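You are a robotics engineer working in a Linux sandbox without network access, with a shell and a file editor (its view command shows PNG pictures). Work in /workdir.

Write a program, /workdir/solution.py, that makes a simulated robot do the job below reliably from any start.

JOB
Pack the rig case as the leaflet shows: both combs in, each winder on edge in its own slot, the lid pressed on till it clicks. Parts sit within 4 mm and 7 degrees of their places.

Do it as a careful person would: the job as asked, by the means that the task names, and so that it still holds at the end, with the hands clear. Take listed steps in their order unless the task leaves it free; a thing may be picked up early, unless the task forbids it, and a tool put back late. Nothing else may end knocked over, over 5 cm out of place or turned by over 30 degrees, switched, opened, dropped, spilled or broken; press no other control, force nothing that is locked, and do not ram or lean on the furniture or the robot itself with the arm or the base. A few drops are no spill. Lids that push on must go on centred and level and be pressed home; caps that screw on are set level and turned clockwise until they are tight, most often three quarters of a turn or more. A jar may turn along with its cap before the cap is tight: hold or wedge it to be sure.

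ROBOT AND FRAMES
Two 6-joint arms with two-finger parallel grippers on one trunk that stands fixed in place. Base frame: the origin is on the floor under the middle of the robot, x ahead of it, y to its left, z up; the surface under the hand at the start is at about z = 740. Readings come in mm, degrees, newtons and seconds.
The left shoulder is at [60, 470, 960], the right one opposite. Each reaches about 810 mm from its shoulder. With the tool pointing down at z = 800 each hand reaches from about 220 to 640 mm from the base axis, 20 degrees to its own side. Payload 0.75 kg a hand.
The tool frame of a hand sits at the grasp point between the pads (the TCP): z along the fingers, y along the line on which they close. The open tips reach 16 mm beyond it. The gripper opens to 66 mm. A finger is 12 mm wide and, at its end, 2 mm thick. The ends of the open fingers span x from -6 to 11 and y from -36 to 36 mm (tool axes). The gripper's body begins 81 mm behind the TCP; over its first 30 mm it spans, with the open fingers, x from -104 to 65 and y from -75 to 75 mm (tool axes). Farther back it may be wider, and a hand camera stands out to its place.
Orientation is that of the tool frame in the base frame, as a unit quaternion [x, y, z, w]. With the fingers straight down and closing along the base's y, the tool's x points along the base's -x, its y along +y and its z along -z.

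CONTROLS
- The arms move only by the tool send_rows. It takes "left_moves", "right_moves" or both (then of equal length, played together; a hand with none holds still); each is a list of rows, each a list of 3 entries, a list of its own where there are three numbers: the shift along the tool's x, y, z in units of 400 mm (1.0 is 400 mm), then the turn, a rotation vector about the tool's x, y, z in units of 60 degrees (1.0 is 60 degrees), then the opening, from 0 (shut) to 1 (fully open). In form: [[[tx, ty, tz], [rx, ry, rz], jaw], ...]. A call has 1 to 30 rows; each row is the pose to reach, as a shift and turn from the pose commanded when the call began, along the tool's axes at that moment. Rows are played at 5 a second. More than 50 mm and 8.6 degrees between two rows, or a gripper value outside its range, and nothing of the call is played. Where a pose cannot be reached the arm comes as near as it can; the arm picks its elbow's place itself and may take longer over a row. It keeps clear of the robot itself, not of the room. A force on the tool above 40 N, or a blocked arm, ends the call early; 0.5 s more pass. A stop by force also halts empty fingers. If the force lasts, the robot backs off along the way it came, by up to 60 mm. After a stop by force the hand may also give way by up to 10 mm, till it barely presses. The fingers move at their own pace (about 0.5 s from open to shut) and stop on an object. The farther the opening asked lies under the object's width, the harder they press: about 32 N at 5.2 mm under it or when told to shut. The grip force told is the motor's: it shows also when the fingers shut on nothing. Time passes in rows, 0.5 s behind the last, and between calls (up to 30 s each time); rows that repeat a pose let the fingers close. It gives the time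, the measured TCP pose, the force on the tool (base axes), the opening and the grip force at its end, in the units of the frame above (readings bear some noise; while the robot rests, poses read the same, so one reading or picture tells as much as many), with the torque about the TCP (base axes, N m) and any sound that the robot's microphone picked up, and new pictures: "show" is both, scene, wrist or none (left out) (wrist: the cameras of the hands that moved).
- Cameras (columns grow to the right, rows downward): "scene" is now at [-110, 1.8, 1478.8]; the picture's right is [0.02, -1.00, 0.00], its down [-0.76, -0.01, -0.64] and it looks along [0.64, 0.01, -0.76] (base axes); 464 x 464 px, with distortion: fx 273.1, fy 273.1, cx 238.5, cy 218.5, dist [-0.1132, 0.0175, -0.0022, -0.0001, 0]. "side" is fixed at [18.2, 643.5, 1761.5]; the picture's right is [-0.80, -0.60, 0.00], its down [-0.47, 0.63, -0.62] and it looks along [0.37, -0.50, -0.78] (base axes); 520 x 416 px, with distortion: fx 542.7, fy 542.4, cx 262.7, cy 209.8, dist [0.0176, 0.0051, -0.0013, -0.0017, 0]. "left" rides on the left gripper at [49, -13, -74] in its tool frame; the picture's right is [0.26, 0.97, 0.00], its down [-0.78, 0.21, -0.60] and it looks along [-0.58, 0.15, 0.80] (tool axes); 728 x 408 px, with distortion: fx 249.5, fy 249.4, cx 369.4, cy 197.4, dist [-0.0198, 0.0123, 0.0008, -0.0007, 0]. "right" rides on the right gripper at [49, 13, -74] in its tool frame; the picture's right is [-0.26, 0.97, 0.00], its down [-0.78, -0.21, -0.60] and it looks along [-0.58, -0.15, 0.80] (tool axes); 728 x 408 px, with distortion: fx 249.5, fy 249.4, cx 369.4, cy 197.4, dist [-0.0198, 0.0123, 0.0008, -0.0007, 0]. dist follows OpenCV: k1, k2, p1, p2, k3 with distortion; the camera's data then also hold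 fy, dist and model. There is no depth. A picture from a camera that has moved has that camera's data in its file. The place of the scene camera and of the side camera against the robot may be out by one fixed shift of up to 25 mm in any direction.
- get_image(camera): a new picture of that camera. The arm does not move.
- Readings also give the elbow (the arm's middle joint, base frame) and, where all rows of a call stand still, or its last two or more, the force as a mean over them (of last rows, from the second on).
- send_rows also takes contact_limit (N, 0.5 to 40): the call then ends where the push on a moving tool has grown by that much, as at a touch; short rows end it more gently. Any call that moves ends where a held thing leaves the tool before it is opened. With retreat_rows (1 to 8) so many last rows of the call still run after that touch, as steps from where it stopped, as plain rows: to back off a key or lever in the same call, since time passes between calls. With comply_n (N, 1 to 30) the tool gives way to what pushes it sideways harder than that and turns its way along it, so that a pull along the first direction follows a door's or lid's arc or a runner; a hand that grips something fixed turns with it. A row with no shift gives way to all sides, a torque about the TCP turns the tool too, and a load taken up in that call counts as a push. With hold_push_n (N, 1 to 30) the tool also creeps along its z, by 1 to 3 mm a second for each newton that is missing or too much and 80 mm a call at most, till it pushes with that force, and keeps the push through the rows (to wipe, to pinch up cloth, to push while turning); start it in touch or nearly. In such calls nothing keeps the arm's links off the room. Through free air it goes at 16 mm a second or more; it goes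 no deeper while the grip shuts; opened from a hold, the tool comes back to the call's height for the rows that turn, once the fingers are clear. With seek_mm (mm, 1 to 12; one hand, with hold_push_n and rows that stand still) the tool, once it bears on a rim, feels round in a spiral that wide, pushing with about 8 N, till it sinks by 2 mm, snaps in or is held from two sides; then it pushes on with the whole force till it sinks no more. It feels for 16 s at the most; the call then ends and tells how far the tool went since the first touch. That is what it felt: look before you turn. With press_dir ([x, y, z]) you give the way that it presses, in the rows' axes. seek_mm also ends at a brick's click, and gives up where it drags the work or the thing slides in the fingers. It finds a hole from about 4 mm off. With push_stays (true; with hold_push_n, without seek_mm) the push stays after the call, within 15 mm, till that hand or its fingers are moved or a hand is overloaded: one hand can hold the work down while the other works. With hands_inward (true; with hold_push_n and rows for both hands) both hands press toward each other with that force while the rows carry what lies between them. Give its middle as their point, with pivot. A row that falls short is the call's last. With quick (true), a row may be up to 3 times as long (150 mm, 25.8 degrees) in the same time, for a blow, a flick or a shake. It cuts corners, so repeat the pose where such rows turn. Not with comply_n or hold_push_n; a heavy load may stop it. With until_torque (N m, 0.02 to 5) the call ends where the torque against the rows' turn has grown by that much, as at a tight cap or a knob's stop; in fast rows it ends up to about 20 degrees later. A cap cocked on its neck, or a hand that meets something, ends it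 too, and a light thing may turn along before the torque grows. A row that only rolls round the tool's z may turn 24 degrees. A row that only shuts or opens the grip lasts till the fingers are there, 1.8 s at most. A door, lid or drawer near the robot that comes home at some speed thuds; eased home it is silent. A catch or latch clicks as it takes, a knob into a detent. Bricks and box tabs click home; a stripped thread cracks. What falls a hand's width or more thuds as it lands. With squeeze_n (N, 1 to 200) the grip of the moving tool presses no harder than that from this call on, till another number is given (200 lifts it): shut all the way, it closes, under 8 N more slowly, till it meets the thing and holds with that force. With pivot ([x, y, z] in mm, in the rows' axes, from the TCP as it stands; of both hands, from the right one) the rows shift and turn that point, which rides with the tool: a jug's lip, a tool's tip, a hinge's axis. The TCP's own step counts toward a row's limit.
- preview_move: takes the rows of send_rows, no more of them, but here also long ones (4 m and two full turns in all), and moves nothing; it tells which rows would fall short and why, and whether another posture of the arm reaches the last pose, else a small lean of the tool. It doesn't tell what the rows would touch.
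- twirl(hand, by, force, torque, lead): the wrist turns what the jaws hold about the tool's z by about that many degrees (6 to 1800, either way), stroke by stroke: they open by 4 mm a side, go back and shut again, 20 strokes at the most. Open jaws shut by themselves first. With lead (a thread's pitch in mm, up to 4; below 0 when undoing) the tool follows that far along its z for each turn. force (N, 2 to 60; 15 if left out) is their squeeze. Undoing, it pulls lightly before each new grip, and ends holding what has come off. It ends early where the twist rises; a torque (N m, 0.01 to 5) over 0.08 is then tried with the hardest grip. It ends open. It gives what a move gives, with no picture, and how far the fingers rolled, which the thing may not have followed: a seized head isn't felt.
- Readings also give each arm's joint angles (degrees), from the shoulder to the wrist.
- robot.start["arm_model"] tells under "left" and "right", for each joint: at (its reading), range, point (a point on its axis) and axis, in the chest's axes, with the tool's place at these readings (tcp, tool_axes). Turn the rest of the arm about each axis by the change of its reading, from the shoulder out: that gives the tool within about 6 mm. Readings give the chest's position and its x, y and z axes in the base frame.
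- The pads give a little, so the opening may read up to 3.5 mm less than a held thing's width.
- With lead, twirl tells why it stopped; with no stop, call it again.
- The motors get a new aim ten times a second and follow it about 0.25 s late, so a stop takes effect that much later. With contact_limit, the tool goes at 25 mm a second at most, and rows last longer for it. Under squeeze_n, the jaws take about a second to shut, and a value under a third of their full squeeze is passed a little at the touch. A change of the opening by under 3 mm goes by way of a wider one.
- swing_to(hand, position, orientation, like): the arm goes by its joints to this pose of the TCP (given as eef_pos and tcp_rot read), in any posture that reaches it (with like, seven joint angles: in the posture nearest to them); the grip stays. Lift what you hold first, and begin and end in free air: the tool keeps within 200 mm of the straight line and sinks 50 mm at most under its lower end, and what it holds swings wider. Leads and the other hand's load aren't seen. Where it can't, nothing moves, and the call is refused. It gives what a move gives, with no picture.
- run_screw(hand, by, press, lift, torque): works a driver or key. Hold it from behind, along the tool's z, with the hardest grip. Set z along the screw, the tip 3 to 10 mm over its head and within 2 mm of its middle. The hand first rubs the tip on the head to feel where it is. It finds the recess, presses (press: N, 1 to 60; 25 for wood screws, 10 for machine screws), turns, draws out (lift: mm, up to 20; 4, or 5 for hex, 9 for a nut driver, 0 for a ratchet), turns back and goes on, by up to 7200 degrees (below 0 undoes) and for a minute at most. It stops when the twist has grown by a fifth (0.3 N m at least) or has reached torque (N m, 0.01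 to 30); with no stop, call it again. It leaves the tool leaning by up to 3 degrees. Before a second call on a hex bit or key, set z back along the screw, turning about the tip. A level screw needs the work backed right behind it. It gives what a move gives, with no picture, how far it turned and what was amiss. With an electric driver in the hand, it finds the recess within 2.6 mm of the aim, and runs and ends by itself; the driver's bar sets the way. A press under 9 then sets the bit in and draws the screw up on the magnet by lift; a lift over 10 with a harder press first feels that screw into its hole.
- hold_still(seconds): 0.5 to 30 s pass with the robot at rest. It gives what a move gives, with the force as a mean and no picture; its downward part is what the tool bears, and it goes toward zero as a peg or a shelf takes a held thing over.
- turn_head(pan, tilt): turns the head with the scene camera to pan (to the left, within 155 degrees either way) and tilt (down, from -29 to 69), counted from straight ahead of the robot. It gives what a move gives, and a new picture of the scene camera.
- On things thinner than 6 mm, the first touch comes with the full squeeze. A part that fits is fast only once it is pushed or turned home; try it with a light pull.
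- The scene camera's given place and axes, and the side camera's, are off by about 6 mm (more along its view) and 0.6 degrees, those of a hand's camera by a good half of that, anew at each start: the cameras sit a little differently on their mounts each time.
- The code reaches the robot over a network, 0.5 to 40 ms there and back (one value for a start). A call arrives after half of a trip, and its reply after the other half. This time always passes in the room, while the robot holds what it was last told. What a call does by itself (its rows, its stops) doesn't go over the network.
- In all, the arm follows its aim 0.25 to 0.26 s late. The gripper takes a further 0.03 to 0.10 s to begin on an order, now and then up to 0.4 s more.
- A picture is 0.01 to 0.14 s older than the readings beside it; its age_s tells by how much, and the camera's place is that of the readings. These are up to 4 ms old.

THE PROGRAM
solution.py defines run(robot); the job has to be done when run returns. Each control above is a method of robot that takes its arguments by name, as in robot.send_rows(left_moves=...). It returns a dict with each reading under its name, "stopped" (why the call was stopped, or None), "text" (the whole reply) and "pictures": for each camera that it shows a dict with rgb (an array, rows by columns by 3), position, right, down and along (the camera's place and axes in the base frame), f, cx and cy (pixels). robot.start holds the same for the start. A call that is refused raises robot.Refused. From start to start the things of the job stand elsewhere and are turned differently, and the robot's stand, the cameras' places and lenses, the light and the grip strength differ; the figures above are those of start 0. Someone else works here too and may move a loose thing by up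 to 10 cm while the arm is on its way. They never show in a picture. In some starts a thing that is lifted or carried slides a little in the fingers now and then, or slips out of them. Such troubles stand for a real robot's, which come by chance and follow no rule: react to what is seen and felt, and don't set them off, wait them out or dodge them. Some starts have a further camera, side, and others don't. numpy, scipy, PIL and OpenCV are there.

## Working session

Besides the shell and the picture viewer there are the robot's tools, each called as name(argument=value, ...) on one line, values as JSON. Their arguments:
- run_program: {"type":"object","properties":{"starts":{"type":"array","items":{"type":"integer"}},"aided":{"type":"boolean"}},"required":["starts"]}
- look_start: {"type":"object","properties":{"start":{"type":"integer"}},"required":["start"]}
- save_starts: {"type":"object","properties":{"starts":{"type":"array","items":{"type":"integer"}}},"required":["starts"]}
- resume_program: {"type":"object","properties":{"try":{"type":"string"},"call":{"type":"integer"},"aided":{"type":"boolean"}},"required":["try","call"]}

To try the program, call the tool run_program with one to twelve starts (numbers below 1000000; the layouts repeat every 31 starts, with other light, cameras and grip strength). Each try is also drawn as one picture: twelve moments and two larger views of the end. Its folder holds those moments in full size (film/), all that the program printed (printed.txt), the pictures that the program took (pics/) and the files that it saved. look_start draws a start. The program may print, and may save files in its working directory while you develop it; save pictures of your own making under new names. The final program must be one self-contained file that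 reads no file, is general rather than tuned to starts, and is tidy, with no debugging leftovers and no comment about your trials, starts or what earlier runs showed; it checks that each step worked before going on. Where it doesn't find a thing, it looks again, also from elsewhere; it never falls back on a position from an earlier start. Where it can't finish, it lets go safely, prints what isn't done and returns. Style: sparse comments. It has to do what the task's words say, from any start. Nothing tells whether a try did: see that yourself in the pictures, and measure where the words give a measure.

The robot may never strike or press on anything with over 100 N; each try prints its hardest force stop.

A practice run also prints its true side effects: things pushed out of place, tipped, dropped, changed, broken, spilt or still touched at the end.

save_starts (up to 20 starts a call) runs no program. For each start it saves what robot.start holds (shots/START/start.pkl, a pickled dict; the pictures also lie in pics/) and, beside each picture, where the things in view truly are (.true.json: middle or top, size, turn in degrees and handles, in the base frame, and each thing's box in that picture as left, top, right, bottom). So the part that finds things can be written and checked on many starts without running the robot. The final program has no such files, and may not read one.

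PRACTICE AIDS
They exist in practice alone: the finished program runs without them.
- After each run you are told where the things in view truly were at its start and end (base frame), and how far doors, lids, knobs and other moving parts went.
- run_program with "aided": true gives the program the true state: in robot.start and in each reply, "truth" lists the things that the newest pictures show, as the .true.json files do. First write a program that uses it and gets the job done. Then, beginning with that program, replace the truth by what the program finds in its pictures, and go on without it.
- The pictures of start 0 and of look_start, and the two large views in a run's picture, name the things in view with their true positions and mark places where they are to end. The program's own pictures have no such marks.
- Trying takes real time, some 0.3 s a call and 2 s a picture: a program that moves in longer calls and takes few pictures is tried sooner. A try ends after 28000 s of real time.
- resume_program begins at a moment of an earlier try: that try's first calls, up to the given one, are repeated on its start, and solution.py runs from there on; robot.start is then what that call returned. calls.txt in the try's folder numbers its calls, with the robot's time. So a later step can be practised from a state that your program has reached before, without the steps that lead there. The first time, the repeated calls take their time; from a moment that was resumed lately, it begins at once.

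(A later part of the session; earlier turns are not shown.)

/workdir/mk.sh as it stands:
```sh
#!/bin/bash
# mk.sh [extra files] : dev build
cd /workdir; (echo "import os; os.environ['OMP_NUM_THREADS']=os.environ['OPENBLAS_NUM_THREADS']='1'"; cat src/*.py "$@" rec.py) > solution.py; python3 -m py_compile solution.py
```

run_program(starts=[9330,15500,15501,15502,15503,15504,15505,15506,15507,15508,15509,15510])

```text
start 9330: the program ran to its end; ended at 854 s after 553 calls; force stops 0; side effects: none; picture: runs/031_start9330/film.png
truly, at the start (base frame, mm): slotted comb middle [414.0, 101.0, 760.0], turned 0.0 degrees; long red winder middle [524.0, 307.0, 767.0], turned -90.0 degrees; long yellow winder middle [613.0, 249.0, 767.0], turned 178.0 degrees; long blue winder middle [357.0, 352.0, 755.0], turned 92.0 degrees; long orange winder middle [699.0, 307.0, 766.0], turned -26.0 degrees; long green winder middle [478.0, 307.0, 767.0], turned -90.0 degrees; slotted comb middle [404.0, -89.0, 760.0], turned 26.0 degrees; short blue winder middle [417.0, 232.0, 767.0], turned -32.0 degrees; short green winder middle [681.0, 85.0, 767.0], turned 82.0 degrees; short orange winder middle [512.0, 185.0, 767.0], turned -90.0 degrees; short red winder middle [629.0, 173.0, 767.0], turned 91.0 degrees; short yellow winder middle [705.0, 217.0, 755.0], turned 87.0 degrees; case lid middle [491.0, -330.0, 777.0], turned -107.0 degrees; case kit board middle [532.0, -5.0, 750.0], turned -90.0 degrees; rig case middle [557.0, -5.0, 764.0], turned -90.0 degrees; red boot sock middle [577.0, 481.0, 743.0], its own corners (two of the hem, then the upper outer ends) [[758.0, 438.0, 746.0], [583.0, 565.0, 741.0], [382.0, 466.0, 742.0], [420.0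, 400.0, 746.0]], the middle of its top edge [605.0, 470.0, 742.0], 100% lying open
truly, at the end (base frame, mm): slotted comb middle [557.0, 41.0, 764.0], turned 90.0 degrees; long red winder middle [506.0, 40.0, 774.0], turned -90.0 degrees; long yellow winder middle [531.0, 39.0, 774.0], turned 90.0 degrees; long blue winder middle [558.0, 40.0, 774.0], turned 90.0 degrees; long orange winder middle [584.0, 41.0, 774.0], turned -90.0 degrees; long green winder middle [610.0, 42.0, 774.0], turned -89.0 degrees; slotted comb middle [557.0, -74.0, 764.0], turned -90.0 degrees; short blue winder middle [506.0, -74.0, 774.0], turned 90.0 degrees; short green winder middle [531.0, -73.0, 774.0], turned 90.0 degrees; short orange winder middle [557.0, -73.0, 774.0], turned -90.0 degrees; short red winder middle [584.0, -73.0, 774.0], turned 90.0 degrees; short yellow winder middle [610.0, -76.0, 774.0], turned 90.0 degrees; case lid middle [557.0, -4.0, 796.0], turned -90.0 degrees; red boot sock middle [577.0, 481.0, 743.0], its own corners (two of the hem, then the upper outer ends) [[758.0, 438.0, 746.0], [583.0, 565.0, 741.0], [382.0, 466.0, 742.0], [420.0, 400.0, 746.0]], the middle of its top edge [605.0, 470.0, 742.0], 100% lying open; red boot sock middle [577.0, 544.0, 745.0], its own corners (two of the hem, then the upper outer ends) [[757.0, 501.0, 748.0], [583.0, 628.0, 743.0], [384.0, 528.0, 743.0], [420.0, 465.0, 752.0]], the middle of its top edge [605.0, 534.0, 746.0], 100% lying open
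comb: not where it was
The case is packed and its lid has clicked.

start 15500: the program ran to its end; ended at 861 s after 582 calls; force stops 0; side effects: none; picture: runs/031_start15500/film.png
truly, at the start (base frame, mm): slotted comb middle [388.0, 126.0, 760.0], turned -19.0 degrees; long red winder middle [524.0, 307.0, 767.0], turned -90.0 degrees; long yellow winder middle [570.0, 307.0, 767.0], turned -90.0 degrees; long blue winder middle [409.0, 284.0, 767.0], turned -81.0 degrees; long orange winder middle [347.0, 313.0, 745.0], turned 99.0 degrees; long green winder middle [478.0, 307.0, 767.0], turned -90.0 degrees; slotted comb middle [414.0, -71.0, 760.0], turned 0.0 degrees; short blue winder middle [678.0, 351.0, 767.0], turned 39.0 degrees; short green winder middle [662.0, 265.0, 767.0], turned -107.0 degrees; short orange winder middle [512.0, 185.0, 767.0], turned -90.0 degrees; short red winder middle [357.0, 2.0, 755.0], turned 92.0 degrees; short yellow winder middle [558.0, 185.0, 767.0], turned -90.0 degrees; case lid middle [539.0, -291.0, 777.0], turned -169.0 degrees; case kit board middle [532.0, -5.0, 750.0], turned -90.0 degrees; rig case middle [557.0, -5.0, 764.0], turned -90.0 degrees; red boot sock middle [577.0, 544.0, 745.0], its own corners (two of the hem, then the upper outer ends) [[758.0, 500.0, 748.0], [584.0, 628.0, 743.0], [384.0, 528.0, 743.0], [420.0, 465.0, 752.0]], the middle of its top edge [605.0, 533.0, 746.0], 100% lying open
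truly, at the end (base frame, mm): slotted comb middle [557.0, 41.0, 764.0], turned -90.0 degrees; long red winder middle [505.0, 42.0, 774.0], turned -90.0 degrees; long yellow winder middle [531.0, 40.0, 774.0], turned -90.0 degrees; long blue winder middle [557.0, 40.0, 774.0], turned 90.0 degrees; long orange winder middle [583.0, 41.0, 774.0], turned 90.0 degrees; long green winder middle [609.0, 40.0, 774.0], turned -90.0 degrees; slotted comb middle [557.0, -73.0, 764.0], turned -90.0 degrees; short blue winder middle [505.0, -72.0, 774.0], turned -90.0 degrees; short green winder middle [532.0, -73.0, 774.0], turned -90.0 degrees; short orange winder middle [558.0, -73.0, 774.0], turned -90.0 degrees; short red winder middle [583.0, -72.0, 774.0], turned 91.0 degrees; short yellow winder middle [610.0, -72.0, 774.0], turned -90.0 degrees; case lid middle [558.0, -4.0, 795.0], turned -90.0 degrees; red boot sock middle [577.0, 481.0, 743.0], its own corners (two of the hem, then the upper outer ends) [[758.0, 437.0, 746.0], [583.0, 565.0, 741.0], [383.0, 466.0, 742.0], [420.0, 400.0, 746.0]], the middle of its top edge [605.0, 469.0, 742.0], 100% lying open; red boot sock middle [577.0, 544.0, 745.0], its own corners (two of the hem, then the upper outer ends) [[758.0, 500.0, 748.0], [584.0, 628.0, 743.0], [384.0, 528.0, 743.0], [420.0, 465.0, 752.0]], the middle of its top edge [605.0, 533.0, 746.0], 100% lying open
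The case is packed and its lid has clicked.

start 15501: the program ran to its end; ended at 768 s after 502 calls; force stops 0; side effects: none; picture: runs/031_start15501/film.png
truly, at the start (base frame, mm): slotted comb middle [328.0, 117.0, 760.0], turned -168.0 degrees; long red winder middle [474.0, 257.0, 767.0], turned -90.0 degrees; long yellow winder middle [520.0, 257.0, 767.0], turned -90.0 degrees; long blue winder middle [382.0, 257.0, 767.0], turned -90.0 degrees; long orange winder middle [566.0, 257.0, 767.0], turned -90.0 degrees; long green winder middle [428.0, 257.0, 767.0], turned -90.0 degrees; slotted comb middle [327.0, -114.0, 760.0], turned -178.0 degrees; short blue winder middle [627.0, 249.0, 767.0], turned -83.0 degrees; short green winder middle [617.0, 104.0, 767.0], turned 12.0 degrees; short orange winder middle [384.0, 123.0, 767.0], turned -84.0 degrees; short red winder middle [416.0, 135.0, 767.0], turned -90.0 degrees; short yellow winder middle [508.0, 135.0, 767.0], turned -90.0 degrees; case lid middle [564.0, -345.0, 777.0], turned -79.0 degrees; case kit board middle [482.0, -55.0, 750.0], turned -90.0 degrees; rig case middle [507.0, -55.0, 764.0], turned -90.0 degrees; red boot sock middle [527.0, 431.0, 743.0], its own corners (two of the hem, then the upper outer ends) [[708.0, 388.0, 746.0], [533.0, 515.0, 741.0], [332.0, 416.0, 742.0], [370.0, 350.0, 746.0]], the middle of its top edge [555.0, 420.0, 742.0], 100% lying open
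truly, at the end (base frame, mm): slotted comb middle [507.0, -9.0, 764.0], turned 90.0 degrees; long red winder middle [455.0, -9.0, 774.0], turned 90.0 degrees; long yellow winder middle [481.0, -9.0, 774.0], turned 90.0 degrees; long blue winder middle [507.0, -8.0, 774.0], turned -90.0 degrees; long orange winder middle [533.0, -9.0, 774.0], turned -90.0 degrees; long green winder middle [559.0, -9.0, 774.0], turned -90.0 degrees; slotted comb middle [507.0, -123.0, 764.0], turned -90.0 degrees; short blue winder middle [455.0, -124.0, 774.0], turned -90.0 degrees; short green winder middle [480.0, -124.0, 774.0], turned 90.0 degrees; short orange winder middle [507.0, -123.0, 774.0], turned -90.0 degrees; short red winder middle [532.0, -124.0, 774.0], turned -90.0 degrees; short yellow winder middle [559.0, -122.0, 774.0], turned -90.0 degrees; case lid middle [507.0, -54.0, 795.0], turned 90.0 degrees; red boot sock middle [527.0, 494.0, 745.0], its own corners (two of the hem, then the upper outer ends) [[707.0, 451.0, 748.0], [533.0, 578.0, 743.0], [334.0, 478.0, 743.0], [370.0, 415.0, 752.0]], the middle of its top edge [555.0, 484.0, 746.0], 100% lying open; red boot sock middle [527.0, 431.0, 743.0], its own corners (two of the hem, then the upper outer ends) [[708.0, 388.0, 746.0], [533.0, 515.0, 741.0], [332.0, 416.0, 742.0], [370.0, 350.0, 746.0]], the middle of its top edge [555.0, 420.0, 742.0], 100% lying open
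comb: slipped out of the fingers
The case is packed and its lid has clicked.

start 15502: the program ran to its end; ended at 843 s after 556 calls; force stops 0; side effects: none; picture: runs/031_start15502/film.png
truly, at the start (base frame, mm): slotted comb middle [311.0, -110.0, 755.0], turned -178.0 degrees; long red winder middle [474.0, 157.0, 767.0], turned -90.0 degrees; long yellow winder middle [520.0, 157.0, 767.0], turned -90.0 degrees; long blue winder middle [344.0, 156.0, 767.0], turned 121.0 degrees; long orange winder middle [652.0, 57.0, 755.0], turned -90.0 degrees; long green winder middle [428.0, 157.0, 767.0], turned -90.0 degrees; slotted comb middle [630.0, -126.0, 760.0], turned 6.0 degrees; short blue winder middle [670.0, 196.0, 751.0], turned -116.0 degrees; short green winder middle [600.0, 35.0, 767.0], turned -90.0 degrees; short orange winder middle [375.0, -170.0, 767.0], turned 103.0 degrees; short red winder middle [375.0, 57.0, 767.0], turned 17.0 degrees; short yellow winder middle [508.0, 35.0, 767.0], turned -90.0 degrees; case lid middle [480.0, -444.0, 777.0], turned -21.0 degrees; case kit board middle [482.0, -155.0, 750.0], turned -90.0 degrees; rig case middle [507.0, -155.0, 764.0], turned -90.0 degrees; red boot sock middle [527.0, 331.0, 743.0], its own corners (two of the hem, then the upper outer ends) [[708.0, 287.0, 746.0], [533.0, 415.0, 741.0], [333.0, 316.0, 742.0], [370.0, 250.0, 746.0]], the middle of its top edge [555.0, 319.0, 742.0], 100% lying open
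truly, at the end (base frame, mm): slotted comb middle [507.0, -109.0, 764.0], turned -90.0 degrees; long red winder middle [456.0, -110.0, 774.0], turned -90.0 degrees; long yellow winder middle [481.0, -110.0, 774.0], turned -90.0 degrees; long blue winder middle [507.0, -109.0, 774.0], turned 90.0 degrees; long orange winder middle [533.0, -108.0, 774.0], turned -90.0 degrees; long green winder middle [559.0, -109.0, 774.0], turned -89.0 degrees; slotted comb middle [506.0, -223.0, 764.0], turned -90.0 degrees; short blue winder middle [454.0, -224.0, 774.0], turned 90.0 degrees; short green winder middle [481.0, -224.0, 774.0], turned -90.0 degrees; short orange winder middle [507.0, -225.0, 774.0], turned 90.0 degrees; short red winder middle [532.0, -225.0, 774.0], turned -90.0 degrees; short yellow winder middle [559.0, -222.0, 774.0], turned -90.0 degrees; case lid middle [507.0, -155.0, 796.0], turned 90.0 degrees; red boot sock middle [527.0, 394.0, 745.0], its own corners (two of the hem, then the upper outer ends) [[708.0, 350.0, 748.0], [534.0, 478.0, 743.0], [334.0, 378.0, 743.0], [370.0, 315.0, 752.0]], the middle of its top edge [555.0, 383.0, 746.0], 100% lying open; red boot sock middle [527.0, 331.0, 743.0], its own corners (two of the hem, then the upper outer ends) [[708.0, 287.0, 746.0], [533.0, 415.0, 741.0], [333.0, 316.0, 742.0], [370.0, 250.0, 746.0]], the middle of its top edge [555.0, 319.0, 742.0], 100% lying open
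The case is packed and its lid has clicked.

start 15503: the program ran to its end; ended at 778 s after 506 calls; force stops 0; side effects: none; picture: runs/031_start15503/film.png
truly, at the start (base frame, mm): slotted comb middle [334.0, 163.0, 760.0], turned 15.0 degrees; long red winder middle [474.0, 357.0, 767.0], turned -90.0 degrees; long yellow winder middle [520.0, 357.0, 767.0], turned -90.0 degrees; long blue winder middle [342.0, 369.0, 767.0], turned 33.0 degrees; long orange winder middle [653.0, 355.0, 765.0], turned -159.0 degrees; long green winder middle [428.0, 357.0, 767.0], turned -90.0 degrees; slotted comb middle [364.0, -21.0, 760.0], turned 0.0 degrees; short blue winder middle [325.0, 279.0, 767.0], turned 160.0 degrees; short green winder middle [667.0, 105.0, 745.0], turned -97.0 degrees; short orange winder middle [462.0, 235.0, 767.0], turned -90.0 degrees; short red winder middle [391.0, 148.0, 767.0], turned -91.0 degrees; short yellow winder middle [300.0, 8.0, 745.0], turned -100.0 degrees; case lid middle [439.0, -249.0, 777.0], turned -36.0 degrees; case kit board middle [482.0, 45.0, 750.0], turned -90.0 degrees; rig case middle [507.0, 45.0, 764.0], turned -90.0 degrees
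truly, at the end (base frame, mm): slotted comb middle [507.0, 90.0, 764.0], turned -90.0 degrees; long red winder middle [456.0, 89.0, 774.0], turned -90.0 degrees; long yellow winder middle [482.0, 90.0, 774.0], turned -90.0 degrees; long blue winder middle [508.0, 89.0, 774.0], turned 90.0 degrees; long orange winder middle [534.0, 90.0, 774.0], turned 90.0 degrees; long green winder middle [559.0, 91.0, 774.0], turned -89.0 degrees; slotted comb middle [507.0, -24.0, 764.0], turned -90.0 degrees; short blue winder middle [456.0, -25.0, 774.0], turned -90.0 degrees; short green winder middle [482.0, -25.0, 774.0], turned 90.0 degrees; short orange winder middle [508.0, -25.0, 774.0], turned -90.0 degrees; short red winder middle [534.0, -24.0, 774.0], turned -92.0 degrees; short yellow winder middle [560.0, -25.0, 774.0], turned -90.0 degrees; case lid middle [507.0, 44.0, 795.0], turned 90.0 degrees; red boot sock middle [527.0, 531.0, 743.0], its own corners (two of the hem, then the upper outer ends) [[708.0, 487.0, 746.0], [533.0, 615.0, 741.0], [333.0, 516.0, 742.0], [370.0, 450.0, 746.0]], the middle of its top edge [555.0, 519.0, 742.0], 100% lying open; red boot sock middle [527.0, 594.0, 745.0], its own corners (two of the hem, then the upper outer ends) [[708.0, 550.0, 748.0], [534.0, 678.0, 743.0], [334.0, 578.0, 743.0], [370.0, 515.0, 752.0]], the middle of its top edge [555.0, 583.0, 746.0], 100% lying open
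The case is packed and its lid has clicked.

start 15504: the program ran to its end; ended at 837 s after 576 calls; force stops 0; side effects: none; picture: runs/031_start15504/film.png
truly, at the start (base frame, mm): slotted comb middle [414.0, 101.0, 760.0], turned 0.0 degrees; long red winder middle [524.0, 307.0, 767.0], turned -90.0 degrees; long yellow winder middle [570.0, 307.0, 767.0], turned -90.0 degrees; long blue winder middle [432.0, 307.0, 767.0], turned -90.0 degrees; long orange winder middle [719.0, 286.0, 763.0], turned -162.0 degrees; long green winder middle [384.0, 305.0, 767.0], turned -113.0 degrees; slotted comb middle [414.0, -71.0, 760.0], turned 0.0 degrees; short blue winder middle [687.0, 108.0, 767.0], turned -85.0 degrees; short green winder middle [344.0, 87.0, 745.0], turned 110.0 degrees; short orange winder middle [512.0, 185.0, 767.0], turned -90.0 degrees; short red winder middle [344.0, -140.0, 745.0], turned -70.0 degrees; short yellow winder middle [558.0, 185.0, 767.0], turned -90.0 degrees; case lid middle [502.0, -327.0, 777.0], turned -161.0 degrees; case kit board middle [532.0, -5.0, 750.0], turned -90.0 degrees; rig case middle [557.0, -5.0, 764.0], turned -90.0 degrees
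truly, at the end (base frame, mm): slotted comb middle [558.0, 41.0, 764.0], turned 90.0 degrees; long red winder middle [506.0, 40.0, 774.0], turned -90.0 degrees; long yellow winder middle [532.0, 41.0, 774.0], turned -90.0 degrees; long blue winder middle [558.0, 40.0, 774.0], turned -90.0 degrees; long orange winder middle [584.0, 40.0, 774.0], turned 89.0 degrees; long green winder middle [610.0, 41.0, 774.0], turned 91.0 degrees; slotted comb middle [557.0, -73.0, 764.0], turned -90.0 degrees; short blue winder middle [505.0, -75.0, 774.0], turned -90.0 degrees; short green winder middle [532.0, -74.0, 774.0], turned 91.0 degrees; short orange winder middle [557.0, -75.0, 774.0], turned -90.0 degrees; short red winder middle [583.0, -74.0, 774.0], turned 91.0 degrees; short yellow winder middle [609.0, -74.0, 774.0], turned -90.0 degrees; case lid middle [558.0, -4.0, 795.0], turned -90.0 degrees; red boot sock middle [577.0, 481.0, 743.0], its own corners (two of the hem, then the upper outer ends) [[758.0, 437.0, 746.0], [583.0, 565.0, 741.0], [383.0, 466.0, 742.0], [420.0, 400.0, 746.0]], the middle of its top edge [605.0, 469.0, 742.0], 100% lying open; red boot sock middle [577.0, 544.0, 745.0], its own corners (two of the hem, then the upper outer ends) [[758.0, 500.0, 748.0], [584.0, 628.0, 743.0], [384.0, 528.0, 743.0], [420.0, 465.0, 752.0]], the middle of its top edge [605.0, 533.0, 746.0], 100% lying open
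The case is packed and its lid has clicked.

start 15505: the program ran to its end; ended at 723 s after 497 calls; force stops 0; side effects: none; picture: runs/031_start15505/film.png
truly, at the start (base frame, mm): slotted comb middle [364.0, 101.0, 760.0], turned 0.0 degrees; long red winder middle [474.0, 307.0, 767.0], turned -90.0 degrees; long yellow winder middle [520.0, 307.0, 767.0], turned -90.0 degrees; long blue winder middle [327.0, 256.0, 767.0], turned -94.0 degrees; long orange winder middle [566.0, 307.0, 767.0], turned -90.0 degrees; long green winder middle [428.0, 307.0, 767.0], turned -90.0 degrees; slotted comb middle [325.0, -143.0, 760.0], turned -9.0 degrees; short blue winder middle [618.0, 21.0, 767.0], turned -105.0 degrees; short green winder middle [600.0, 185.0, 767.0], turned -90.0 degrees; short orange winder middle [656.0, 279.0, 764.0], turned -25.0 degrees; short red winder middle [416.0, 185.0, 767.0], turned -90.0 degrees; short yellow winder middle [508.0, 185.0, 767.0], turned -90.0 degrees; case lid middle [478.0, -347.0, 777.0], turned 83.0 degrees; case kit board middle [482.0, -5.0, 750.0], turned -90.0 degrees; rig case middle [507.0, -5.0, 764.0], turned -90.0 degrees; red boot sock middle [527.0, 481.0, 743.0], its own corners (two of the hem, then the upper outer ends) [[708.0, 438.0, 746.0], [533.0, 565.0, 741.0], [332.0, 466.0, 742.0], [370.0, 400.0, 746.0]], the middle of its top edge [555.0, 470.0, 742.0], 100% lying open
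truly, at the end (base frame, mm): slotted comb middle [507.0, 41.0, 764.0], turned -90.0 degrees; long red winder middle [455.0, 41.0, 774.0], turned -90.0 degrees; long yellow winder middle [481.0, 39.0, 774.0], turned -90.0 degrees; long blue winder middle [507.0, 40.0, 774.0], turned -90.0 degrees; long orange winder middle [533.0, 40.0, 774.0], turned -89.0 degrees; long green winder middle [559.0, 40.0, 774.0], turned -90.0 degrees; slotted comb middle [507.0, -74.0, 764.0], turned 90.0 degrees; short blue winder middle [455.0, -74.0, 774.0], turned -90.0 degrees; short green winder middle [481.0, -75.0, 774.0], turned -90.0 degrees; short orange winder middle [507.0, -75.0, 774.0], turned -91.0 degrees; short red winder middle [533.0, -74.0, 774.0], turned -90.0 degrees; short yellow winder middle [559.0, -75.0, 774.0], turned -89.0 degrees; case lid middle [508.0, -4.0, 796.0], turned 90.0 degrees; red boot sock middle [527.0, 481.0, 743.0], its own corners (two of the hem, then the upper outer ends) [[708.0, 438.0, 746.0], [533.0, 565.0, 741.0], [332.0, 466.0, 742.0], [370.0, 400.0, 746.0]], the middle of its top edge [555.0, 470.0, 742.0], 100% lying open; red boot sock middle [527.0, 544.0, 745.0], its own corners (two of the hem, then the upper outer ends) [[707.0, 501.0, 748.0], [533.0, 628.0, 743.0], [334.0, 528.0, 743.0], [370.0, 465.0, 752.0]], the middle of its top edge [555.0, 534.0, 746.0], 100% lying open
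lid: slipped out of the fingers
The case is packed and its lid has clicked.

start 15506: the program ran to its end; ended at 813 s after 545 calls; force stops 0; side effects: none; picture: runs/031_start15506/film.png
truly, at the start (base frame, mm): slotted comb middle [364.0, 39.0, 760.0], turned -149.0 degrees; long red winder middle [474.0, 207.0, 767.0], turned -90.0 degrees; long yellow winder middle [520.0, 207.0, 767.0], turned -90.0 degrees; long blue winder middle [382.0, 207.0, 767.0], turned -90.0 degrees; long orange winder middle [566.0, 207.0, 767.0], turned -90.0 degrees; long green winder middle [428.0, 207.0, 767.0], turned -90.0 degrees; slotted comb middle [352.0, -181.0, 760.0], turned 28.0 degrees; short blue winder middle [662.0, 148.0, 745.0], turned 97.0 degrees; short green winder middle [577.0, 72.0, 767.0], turned -96.0 degrees; short orange winder middle [462.0, 85.0, 767.0], turned -90.0 degrees; short red winder middle [344.0, 215.0, 767.0], turned -86.0 degrees; short yellow winder middle [678.0, 226.0, 751.0], turned -135.0 degrees; case lid middle [452.0, -395.0, 777.0], turned 0.0 degrees; rig case middle [507.0, -105.0, 764.0], turned -90.0 degrees; case kit board middle [482.0, -105.0, 750.0], turned -90.0 degrees; red boot sock middle [527.0, 381.0, 743.0], its own corners (two of the hem, then the upper outer ends) [[708.0, 338.0, 746.0], [533.0, 465.0, 741.0], [332.0, 366.0, 742.0], [370.0, 300.0, 746.0]], the middle of its top edge [555.0, 370.0, 742.0], 100% lying open
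truly, at the end (base frame, mm): slotted comb middle [507.0, -59.0, 764.0], turned 90.0 degrees; long red winder middle [455.0, -60.0, 774.0], turned 90.0 degrees; long yellow winder middle [481.0, -60.0, 774.0], turned -90.0 degrees; long blue winder middle [507.0, -59.0, 774.0], turned -90.0 degrees; long orange winder middle [533.0, -60.0, 774.0], turned -91.0 degrees; long green winder middle [559.0, -59.0, 774.0], turned -91.0 degrees; slotted comb middle [507.0, -174.0, 764.0], turned 90.0 degrees; short blue winder middle [455.0, -174.0, 774.0], turned -90.0 degrees; short green winder middle [481.0, -174.0, 774.0], turned -90.0 degrees; short orange winder middle [507.0, -174.0, 774.0], turned -90.0 degrees; short red winder middle [533.0, -173.0, 774.0], turned 91.0 degrees; short yellow winder middle [559.0, -174.0, 774.0], turned -90.0 degrees; case lid middle [507.0, -104.0, 796.0], turned -90.0 degrees; red boot sock middle [527.0, 444.0, 745.0], its own corners (two of the hem, then the upper outer ends) [[707.0, 401.0, 748.0], [533.0, 528.0, 743.0], [334.0, 428.0, 743.0], [370.0, 365.0, 752.0]], the middle of its top edge [555.0, 434.0, 746.0], 100% lying open; red boot sock middle [527.0, 381.0, 743.0], its own corners (two of the hem, then the upper outer ends) [[708.0, 338.0, 746.0], [533.0, 465.0, 741.0], [332.0, 366.0, 742.0], [370.0, 300.0, 746.0]], the middle of its top edge [555.0, 370.0, 742.0], 100% lying open
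The case is packed and its lid has clicked.

start 15507: the program ran to its end; ended at 669 s after 447 calls; force stops 0; side effects: none; picture: runs/031_start15507/film.png
truly, at the start (base frame, mm): slotted comb middle [442.0, -105.0, 760.0], turned -91.0 degrees; long red winder middle [474.0, 357.0, 767.0], turned -90.0 degrees; long yellow winder middle [520.0, 357.0, 767.0], turned -90.0 degrees; long blue winder middle [382.0, 357.0, 767.0], turned -90.0 degrees; long orange winder middle [641.0, 344.0, 767.0], turned 22.0 degrees; long green winder middle [428.0, 357.0, 767.0], turned -90.0 degrees; slotted comb middle [346.0, -2.0, 760.0], turned 34.0 degrees; short blue winder middle [621.0, 127.0, 767.0], turned 61.0 degrees; short green winder middle [636.0, 233.0, 767.0], turned 57.0 degrees; short orange winder middle [462.0, 235.0, 767.0], turned -90.0 degrees; short red winder middle [335.0, 313.0, 767.0], turned 60.0 degrees; short yellow winder middle [508.0, 235.0, 767.0], turned -90.0 degrees; case lid middle [492.0, -249.0, 777.0], turned -177.0 degrees; case kit board middle [482.0, 45.0, 750.0], turned -90.0 degrees; rig case middle [507.0, 45.0, 764.0], turned -90.0 degrees
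truly, at the end (base frame, mm): slotted comb middle [507.0, -24.0, 764.0], turned -90.0 degrees; long red winder middle [455.0, 91.0, 774.0], turned -90.0 degrees; long yellow winder middle [482.0, 90.0, 774.0], turned -90.0 degrees; long blue winder middle [507.0, 91.0, 774.0], turned -89.0 degrees; long orange winder middle [533.0, 91.0, 774.0], turned -89.0 degrees; long green winder middle [559.0, 91.0, 774.0], turned -89.0 degrees; slotted comb middle [507.0, 91.0, 764.0], turned -90.0 degrees; short blue winder middle [456.0, -25.0, 774.0], turned 90.0 degrees; short green winder middle [482.0, -25.0, 774.0], turned -90.0 degrees; short orange winder middle [508.0, -25.0, 774.0], turned 90.0 degrees; short red winder middle [534.0, -25.0, 774.0], turned 90.0 degrees; short yellow winder middle [560.0, -25.0, 774.0], turned -90.0 degrees; case lid middle [508.0, 46.0, 796.0], turned -90.0 degrees; red boot sock middle [527.0, 531.0, 743.0], its own corners (two of the hem, then the upper outer ends) [[708.0, 487.0, 746.0], [533.0, 615.0, 741.0], [333.0, 516.0, 742.0], [370.0, 450.0, 746.0]], the middle of its top edge [555.0, 519.0, 742.0], 100% lying open; red boot sock middle [527.0, 594.0, 745.0], its own corners (two of the hem, then the upper outer ends) [[708.0, 550.0, 748.0], [534.0, 678.0, 743.0], [334.0, 578.0, 743.0], [370.0, 515.0, 752.0]], the middle of its top edge [555.0, 583.0, 746.0], 100% lying open
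The case is packed and its lid has clicked.

start 15508: the program ran to its end; ended at 693 s after 457 calls; force stops 0; side effects: none; picture: runs/031_start15508/film.png
truly, at the start (base frame, mm): slotted comb middle [364.0, 151.0, 760.0], turned 0.0 degrees; long red winder middle [474.0, 357.0, 767.0], turned -90.0 degrees; long yellow winder middle [540.0, 377.0, 767.0], turned -86.0 degrees; long blue winder middle [382.0, 357.0, 767.0], turned -90.0 degrees; long orange winder middle [566.0, 357.0, 767.0], turned -90.0 degrees; long green winder middle [652.0, 250.0, 755.0], turned 93.0 degrees; slotted comb middle [364.0, -21.0, 760.0], turned 0.0 degrees; short blue winder middle [602.0, 345.0, 767.0], turned 103.0 degrees; short green winder middle [600.0, 235.0, 767.0], turned -90.0 degrees; short orange winder middle [307.0, 274.0, 755.0], turned -100.0 degrees; short red winder middle [416.0, 235.0, 767.0], turned -90.0 degrees; short yellow winder middle [410.0, 110.0, 767.0], turned 90.0 degrees; case lid middle [454.0, -281.0, 777.0], turned 27.0 degrees; case kit board middle [482.0, 45.0, 750.0], turned -90.0 degrees; rig case middle [507.0, 45.0, 764.0], turned -90.0 degrees
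truly, at the end (base frame, mm): slotted comb middle [506.0, 91.0, 764.0], turned 90.0 degrees; long red winder middle [455.0, 90.0, 774.0], turned -90.0 degrees; long yellow winder middle [480.0, 91.0, 774.0], turned 90.0 degrees; long blue winder middle [506.0, 92.0, 774.0], turned -91.0 degrees; long orange winder middle [533.0, 91.0, 774.0], turned -90.0 degrees; long green winder middle [558.0, 90.0, 774.0], turned 90.0 degrees; slotted comb middle [507.0, -24.0, 764.0], turned -90.0 degrees; short blue winder middle [454.0, -24.0, 774.0], turned 90.0 degrees; short green winder middle [481.0, -25.0, 774.0], turned -90.0 degrees; short orange winder middle [507.0, -24.0, 774.0], turned -90.0 degrees; short red winder middle [533.0, -25.0, 774.0], turned -90.0 degrees; short yellow winder middle [559.0, -23.0, 774.0], turned 90.0 degrees; case lid middle [507.0, 45.0, 795.0], turned -90.0 degrees; red boot sock middle [527.0, 531.0, 743.0], its own corners (two of the hem, then the upper outer ends) [[708.0, 488.0, 746.0], [533.0, 615.0, 741.0], [332.0, 516.0, 742.0], [370.0, 450.0, 746.0]], the middle of its top edge [555.0, 520.0, 742.0], 100% lying open; red boot sock middle [527.0, 594.0, 745.0], its own corners (two of the hem, then the upper outer ends) [[707.0, 551.0, 748.0], [533.0, 678.0, 743.0], [334.0, 578.0, 743.0], [370.0, 515.0, 752.0]], the middle of its top edge [555.0, 584.0, 746.0], 100% lying open
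The case is packed and its lid has clicked.

start 15509: the program ran to its end; ended at 821 s after 544 calls; force stops 0; side effects: none; picture: runs/031_start15509/film.png
truly, at the start (base frame, mm): slotted comb middle [629.0, -66.0, 760.0], turned -9.0 degrees; long red winder middle [474.0, 257.0, 767.0], turned -90.0 degrees; long yellow winder middle [404.0, 0.0, 767.0], turned -85.0 degrees; long blue winder middle [382.0, 257.0, 767.0], turned -90.0 degrees; long orange winder middle [564.0, 311.0, 767.0], turned -7.0 degrees; long green winder middle [428.0, 257.0, 767.0], turned -90.0 degrees; slotted comb middle [300.0, -165.0, 748.0], turned -179.0 degrees; short blue winder middle [298.0, 95.0, 745.0], turned -95.0 degrees; short green winder middle [618.0, 235.0, 767.0], turned 140.0 degrees; short orange winder middle [462.0, 135.0, 767.0], turned -90.0 degrees; short red winder middle [295.0, 252.0, 745.0], turned 72.0 degrees; short yellow winder middle [508.0, 135.0, 767.0], turned -90.0 degrees; case lid middle [495.0, -361.0, 777.0], turned 163.0 degrees; rig case middle [507.0, -55.0, 764.0], turned -90.0 degrees; case kit board middle [482.0, -55.0, 750.0], turned -90.0 degrees; red boot sock middle [527.0, 431.0, 743.0], its own corners (two of the hem, then the upper outer ends) [[708.0, 387.0, 746.0], [533.0, 515.0, 741.0], [333.0, 416.0, 742.0], [370.0, 350.0, 746.0]], the middle of its top edge [555.0, 419.0, 742.0], 100% lying open
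truly, at the end (base frame, mm): slotted comb middle [508.0, -9.0, 764.0], turned -90.0 degrees; long red winder middle [456.0, -9.0, 774.0], turned -90.0 degrees; long yellow winder middle [482.0, -7.0, 774.0], turned -90.0 degrees; long blue winder middle [508.0, -10.0, 774.0], turned -90.0 degrees; long orange winder middle [534.0, -8.0, 774.0], turned -90.0 degrees; long green winder middle [560.0, -9.0, 774.0], turned -90.0 degrees; slotted comb middle [507.0, -123.0, 764.0], turned 90.0 degrees; short blue winder middle [455.0, -123.0, 774.0], turned -90.0 degrees; short green winder middle [481.0, -123.0, 774.0], turned 90.0 degrees; short orange winder middle [507.0, -124.0, 774.0], turned -90.0 degrees; short red winder middle [533.0, -123.0, 774.0], turned -90.0 degrees; short yellow winder middle [559.0, -123.0, 774.0], turned -90.0 degrees; case lid middle [508.0, -54.0, 795.0], turned 90.0 degrees; red boot sock middle [527.0, 494.0, 745.0], its own corners (two of the hem, then the upper outer ends) [[708.0, 450.0, 748.0], [534.0, 578.0, 743.0], [334.0, 478.0, 743.0], [370.0, 415.0, 752.0]], the middle of its top edge [555.0, 483.0, 746.0], 100% lying open; red boot sock middle [527.0, 431.0, 743.0], its own corners (two of the hem, then the upper outer ends) [[708.0, 387.0, 746.0], [533.0, 515.0, 741.0], [333.0, 416.0, 742.0], [370.0, 350.0, 746.0]], the middle of its top edge [555.0, 419.0, 742.0], 100% lying open
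The case is packed and its lid has clicked.

start 15510: the program ran to its end; ended at 667 s after 376 calls; force stops 0; side effects: none; picture: runs/031_start15510/film.png
truly, at the start (base frame, mm): slotted comb middle [428.0, 57.0, 760.0], turned -167.0 degrees; long red winder middle [524.0, 307.0, 767.0], turned -90.0 degrees; long yellow winder middle [570.0, 307.0, 767.0], turned -90.0 degrees; long blue winder middle [386.0, 323.0, 767.0], turned 86.0 degrees; long orange winder middle [701.0, 172.0, 755.0], turned -89.0 degrees; long green winder middle [478.0, 307.0, 767.0], turned -90.0 degrees; slotted comb middle [349.0, 34.0, 748.0], turned -176.0 degrees; short blue winder middle [724.0, 294.0, 755.0], turned 99.0 degrees; short green winder middle [650.0, 185.0, 767.0], turned -90.0 degrees; short orange winder middle [512.0, 185.0, 767.0], turned -90.0 degrees; short red winder middle [387.0, 218.0, 767.0], turned -15.0 degrees; short yellow winder middle [558.0, 185.0, 767.0], turned -90.0 degrees; case lid middle [567.0, -338.0, 777.0], turned 24.0 degrees; case kit board middle [532.0, -5.0, 750.0], turned -90.0 degrees; rig case middle [557.0, -5.0, 764.0], turned -90.0 degrees; red boot sock middle [577.0, 544.0, 745.0], its own corners (two of the hem, then the upper outer ends) [[757.0, 501.0, 748.0], [583.0, 628.0, 743.0], [384.0, 528.0, 743.0], [420.0, 465.0, 752.0]], the middle of its top edge [605.0, 534.0, 746.0], 100% lying open
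truly, at the end (base frame, mm): slotted comb middle [557.0, 40.0, 764.0], turned -90.0 degrees; long red winder middle [505.0, 40.0, 774.0], turned 90.0 degrees; long yellow winder middle [531.0, 39.0, 774.0], turned -90.0 degrees; long blue winder middle [557.0, 40.0, 774.0], turned -90.0 degrees; long orange winder middle [707.0, 207.0, 745.0], turned -90.0 degrees; long green winder middle [609.0, 40.0, 774.0], turned -90.0 degrees; slotted comb middle [558.0, -74.0, 764.0], turned 90.0 degrees; short blue winder middle [726.0, 296.0, 755.0], turned 102.0 degrees; short green winder middle [427.0, 49.0, 757.0], turned -89.0 degrees; short orange winder middle [512.0, 185.0, 767.0], turned -90.0 degrees; short red winder middle [387.0, 218.0, 767.0], turned -15.0 degrees; short yellow winder middle [558.0, 185.0, 767.0], turned -90.0 degrees; case lid middle [567.0, -338.0, 777.0], turned 24.0 degrees; red boot sock middle [577.0, 481.0, 743.0], its own corners (two of the hem, then the upper outer ends) [[758.0, 438.0, 746.0], [583.0, 565.0, 741.0], [382.0, 466.0, 742.0], [420.0, 400.0, 746.0]], the middle of its top edge [605.0, 470.0, 742.0], 100% lying open; red boot sock middle [577.0, 544.0, 745.0], its own corners (two of the hem, then the upper outer ends) [[757.0, 501.0, 748.0], [583.0, 628.0, 743.0], [384.0, 528.0, 743.0], [420.0, 465.0, 752.0]], the middle of its top edge [605.0, 534.0, 746.0], 100% lying open
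long orange winder: the fingers missed it
long orange winder: not seen in the hand
long orange winder: the fingers missed it
long orange winder: the fingers missed it
long orange winder: not found
long orange winder: no grasp in reach
long orange winder: no grasp in reach
long orange winder: no grasp in reach
Stopped: gave up on the long orange winder. Not in place: long orange winder, short red winder, short orange winder, short yellow winder, short green winder, short blue winder, lid. The lid is not pressed home.
```

```bash
cd /workdir && cp solution.py /workdir/final_031.py && ./mk.sh && ls runs/031_start15510/pics | wc -l
```

```text
222
```

run_program(starts=[15510,9310,18610])

```text
start 15510: the program ran to its end; ended at 807 s after 544 calls; force stops 0; side effects: none; picture: runs/032_start15510/film.png
truly, at the start (base frame, mm): slotted comb middle [428.0, 57.0, 760.0], turned -167.0 degrees; long red winder middle [524.0, 307.0, 767.0], turned -90.0 degrees; long yellow winder middle [570.0, 307.0, 767.0], turned -90.0 degrees; long blue winder middle [386.0, 323.0, 767.0], turned 86.0 degrees; long orange winder middle [701.0, 172.0, 755.0], turned -89.0 degrees; long green winder middle [478.0, 307.0, 767.0], turned -90.0 degrees; slotted comb middle [349.0, 34.0, 748.0], turned -176.0 degrees; short blue winder middle [724.0, 294.0, 755.0], turned 99.0 degrees; short green winder middle [650.0, 185.0, 767.0], turned -90.0 degrees; short orange winder middle [512.0, 185.0, 767.0], turned -90.0 degrees; short red winder middle [387.0, 218.0, 767.0], turned -15.0 degrees; short yellow winder middle [558.0, 185.0, 767.0], turned -90.0 degrees; case lid middle [567.0, -338.0, 777.0], turned 24.0 degrees; case kit board middle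 [532.0, -5.0, 750.0], turned -90.0 degrees; rig case middle [557.0, -5.0, 764.0], turned -90.0 degrees; red boot sock middle [577.0, 544.0, 745.0], its own corners (two of the hem, then the upper outer ends) [[757.0, 501.0, 748.0], [583.0, 628.0, 743.0], [384.0, 528.0, 743.0], [420.0, 465.0, 752.0]], the middle of its top edge [605.0, 534.0, 746.0], 100% lying open
truly, at the end (base frame, mm): slotted comb middle [558.0, 41.0, 764.0], turned -90.0 degrees; long red winder middle [507.0, 41.0, 774.0], turned 90.0 degrees; long yellow winder middle [532.0, 40.0, 774.0], turned -88.0 degrees; long blue winder middle [558.0, 39.0, 774.0], turned 89.0 degrees; long orange winder middle [584.0, 39.0, 774.0], turned -90.0 degrees; long green winder middle [610.0, 39.0, 774.0], turned -91.0 degrees; slotted comb middle [558.0, -73.0, 764.0], turned 90.0 degrees; short blue winder middle [506.0, -74.0, 774.0], turned 90.0 degrees; short green winder middle [532.0, -73.0, 774.0], turned -90.0 degrees; short orange winder middle [558.0, -74.0, 774.0], turned -90.0 degrees; short red winder middle [585.0, -73.0, 774.0], turned 90.0 degrees; short yellow winder middle [610.0, -72.0, 774.0], turned -90.0 degrees; case lid middle [558.0, -4.0, 796.0], turned 90.0 degrees; red boot sock middle [577.0, 481.0, 743.0], its own corners (two of the hem, then the upper outer ends) [[758.0, 438.0, 746.0], [583.0, 565.0, 741.0], [382.0, 466.0, 742.0], [420.0, 400.0, 746.0]], the middle of its top edge [605.0, 470.0, 742.0], 100% lying open; red boot sock middle [577.0, 544.0, 745.0], its own corners (two of the hem, then the upper outer ends) [[757.0, 501.0, 748.0], [583.0, 628.0, 743.0], [384.0, 528.0, 743.0], [420.0, 465.0, 752.0]], the middle of its top edge [605.0, 534.0, 746.0], 100%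 lying open
The case is packed and its lid has clicked.

start 9310: the program ran to its end; ended at 1042 s after 713 calls; force stops 0; side effects: none; picture: runs/032_start9310/film.png
truly, at the start (base frame, mm): slotted comb middle [428.0, 57.0, 760.0], turned -167.0 degrees; long red winder middle [524.0, 307.0, 767.0], turned -90.0 degrees; long yellow winder middle [570.0, 307.0, 767.0], turned -90.0 degrees; long blue winder middle [386.0, 323.0, 767.0], turned 86.0 degrees; long orange winder middle [701.0, 172.0, 755.0], turned -89.0 degrees; long green winder middle [478.0, 307.0, 767.0], turned -90.0 degrees; slotted comb middle [349.0, 34.0, 748.0], turned -176.0 degrees; short blue winder middle [724.0, 294.0, 755.0], turned 99.0 degrees; short green winder middle [650.0, 185.0, 767.0], turned -90.0 degrees; short orange winder middle [512.0, 185.0, 767.0], turned -90.0 degrees; short red winder middle [387.0, 218.0, 767.0], turned -15.0 degrees; short yellow winder middle [558.0, 185.0, 767.0], turned -90.0 degrees; case lid middle [567.0, -338.0, 777.0], turned 24.0 degrees; case kit board middle [532.0, -5.0, 750.0], turned -90.0 degrees; rig case middle [557.0, -5.0, 764.0], turned -90.0 degrees
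truly, at the end (base frame, mm): slotted comb middle [558.0, 40.0, 764.0], turned -90.0 degrees; long red winder middle [506.0, 38.0, 774.0], turned -90.0 degrees; long yellow winder middle [532.0, 40.0, 774.0], turned -90.0 degrees; long blue winder middle [558.0, 40.0, 774.0], turned 91.0 degrees; long orange winder middle [584.0, 40.0, 774.0], turned -90.0 degrees; long green winder middle [610.0, 39.0, 774.0], turned -90.0 degrees; slotted comb middle [557.0, -74.0, 764.0], turned 90.0 degrees; short blue winder middle [505.0, -74.0, 774.0], turned -90.0 degrees; short green winder middle [531.0, -74.0, 774.0], turned -90.0 degrees; short orange winder middle [557.0, -74.0, 774.0], turned -90.0 degrees; short red winder middle [583.0, -73.0, 774.0], turned 90.0 degrees; short yellow winder middle [609.0, -73.0, 774.0], turned -90.0 degrees; case lid middle [558.0, -5.0, 795.0], turned 90.0 degrees; red boot sock middle [577.0, 481.0, 743.0], its own corners (two of the hem, then the upper outer ends) [[758.0, 437.0, 746.0], [583.0, 565.0, 741.0], [383.0, 466.0, 742.0], [420.0, 400.0, 746.0]], the middle of its top edge [605.0, 469.0, 742.0], 100% lying open; red boot sock middle [577.0, 544.0, 745.0], its own corners (two of the hem, then the upper outer ends) [[758.0, 500.0, 748.0], [584.0, 628.0, 743.0], [384.0, 528.0, 743.0], [420.0, 465.0, 752.0]], the middle of its top edge [605.0, 533.0, 746.0], 100% lying open
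long green winder: does not sit right
lid: the arm fell short
lid: not where it was
The case is packed and its lid has clicked.

start 18610: the program ran to its end; ended at 496 s after 282 calls; force stops 0; side effects: none; picture: runs/032_start18610/film.png
truly, at the start (base frame, mm): slotted comb middle [428.0, 57.0, 760.0], turned -167.0 degrees; long red winder middle [524.0, 307.0, 767.0], turned -90.0 degrees; long yellow winder middle [570.0, 307.0, 767.0], turned -90.0 degrees; long blue winder middle [386.0, 323.0, 767.0], turned 86.0 degrees; long orange winder middle [701.0, 172.0, 755.0], turned -89.0 degrees; long green winder middle [478.0, 307.0, 767.0], turned -90.0 degrees; slotted comb middle [349.0, 34.0, 748.0], turned -176.0 degrees; short blue winder middle [724.0, 294.0, 755.0], turned 99.0 degrees; short green winder middle [650.0, 185.0, 767.0], turned -90.0 degrees; short orange winder middle [512.0, 185.0, 767.0], turned -90.0 degrees; short red winder middle [387.0, 218.0, 767.0], turned -15.0 degrees; short yellow winder middle [558.0, 185.0, 767.0], turned -90.0 degrees; case lid middle [567.0, -338.0, 777.0], turned 24.0 degrees; case kit board middle [532.0, -5.0, 750.0], turned -90.0 degrees; rig case middle [557.0, -5.0, 764.0], turned -90.0 degrees
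truly, at the end (base frame, mm): slotted comb middle [556.0, 40.0, 764.0], turned -90.0 degrees; long red winder middle [505.0, 40.0, 774.0], turned 91.0 degrees; long yellow winder middle [530.0, 40.0, 774.0], turned 90.0 degrees; long blue winder middle [557.0, 40.0, 774.0], turned -89.0 degrees; long orange winder middle [729.0, 168.0, 745.0], turned -95.0 degrees; long green winder middle [608.0, 39.0, 774.0], turned -90.0 degrees; slotted comb middle [557.0, -75.0, 764.0], turned 90.0 degrees; short blue winder middle [724.0, 294.0, 755.0], turned 99.0 degrees; short green winder middle [649.0, 186.0, 767.0], turned -90.0 degrees; short orange winder middle [511.0, 185.0, 767.0], turned -90.0 degrees; short red winder middle [386.0, 218.0, 767.0], turned -15.0 degrees; short yellow winder middle [557.0, 185.0, 767.0], turned -90.0 degrees; case lid middle [567.0, -338.0, 777.0], turned 24.0 degrees; red boot sock middle [577.0, 481.0, 743.0], its own corners (two of the hem, then the upper outer ends) [[758.0, 438.0, 746.0], [583.0, 565.0, 741.0], [382.0, 466.0, 742.0], [420.0, 400.0, 746.0]], the middle of its top edge [605.0, 470.0, 742.0], 100% lying open; red boot sock middle [577.0, 544.0, 745.0], its own corners (two of the hem, then the upper outer ends) [[757.0, 501.0, 748.0], [583.0, 628.0, 743.0], [384.0, 528.0, 743.0], [420.0, 465.0, 752.0]], the middle of its top edge [605.0, 534.0, 746.0], 100% lying open
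long orange winder: not where it was
long orange winder: the fingers missed it
long orange winder: no grasp in reach
long orange winder: no grasp in reach
long orange winder: no grasp in reach
long orange winder: no grasp in reach
long orange winder: no grasp in reach
long orange winder: no grasp in reach
Stopped: gave up on the long orange winder. Not in place: long orange winder, short red winder, short orange winder, short yellow winder, short green winder, short blue winder, lid. The lid is not pressed home.
```

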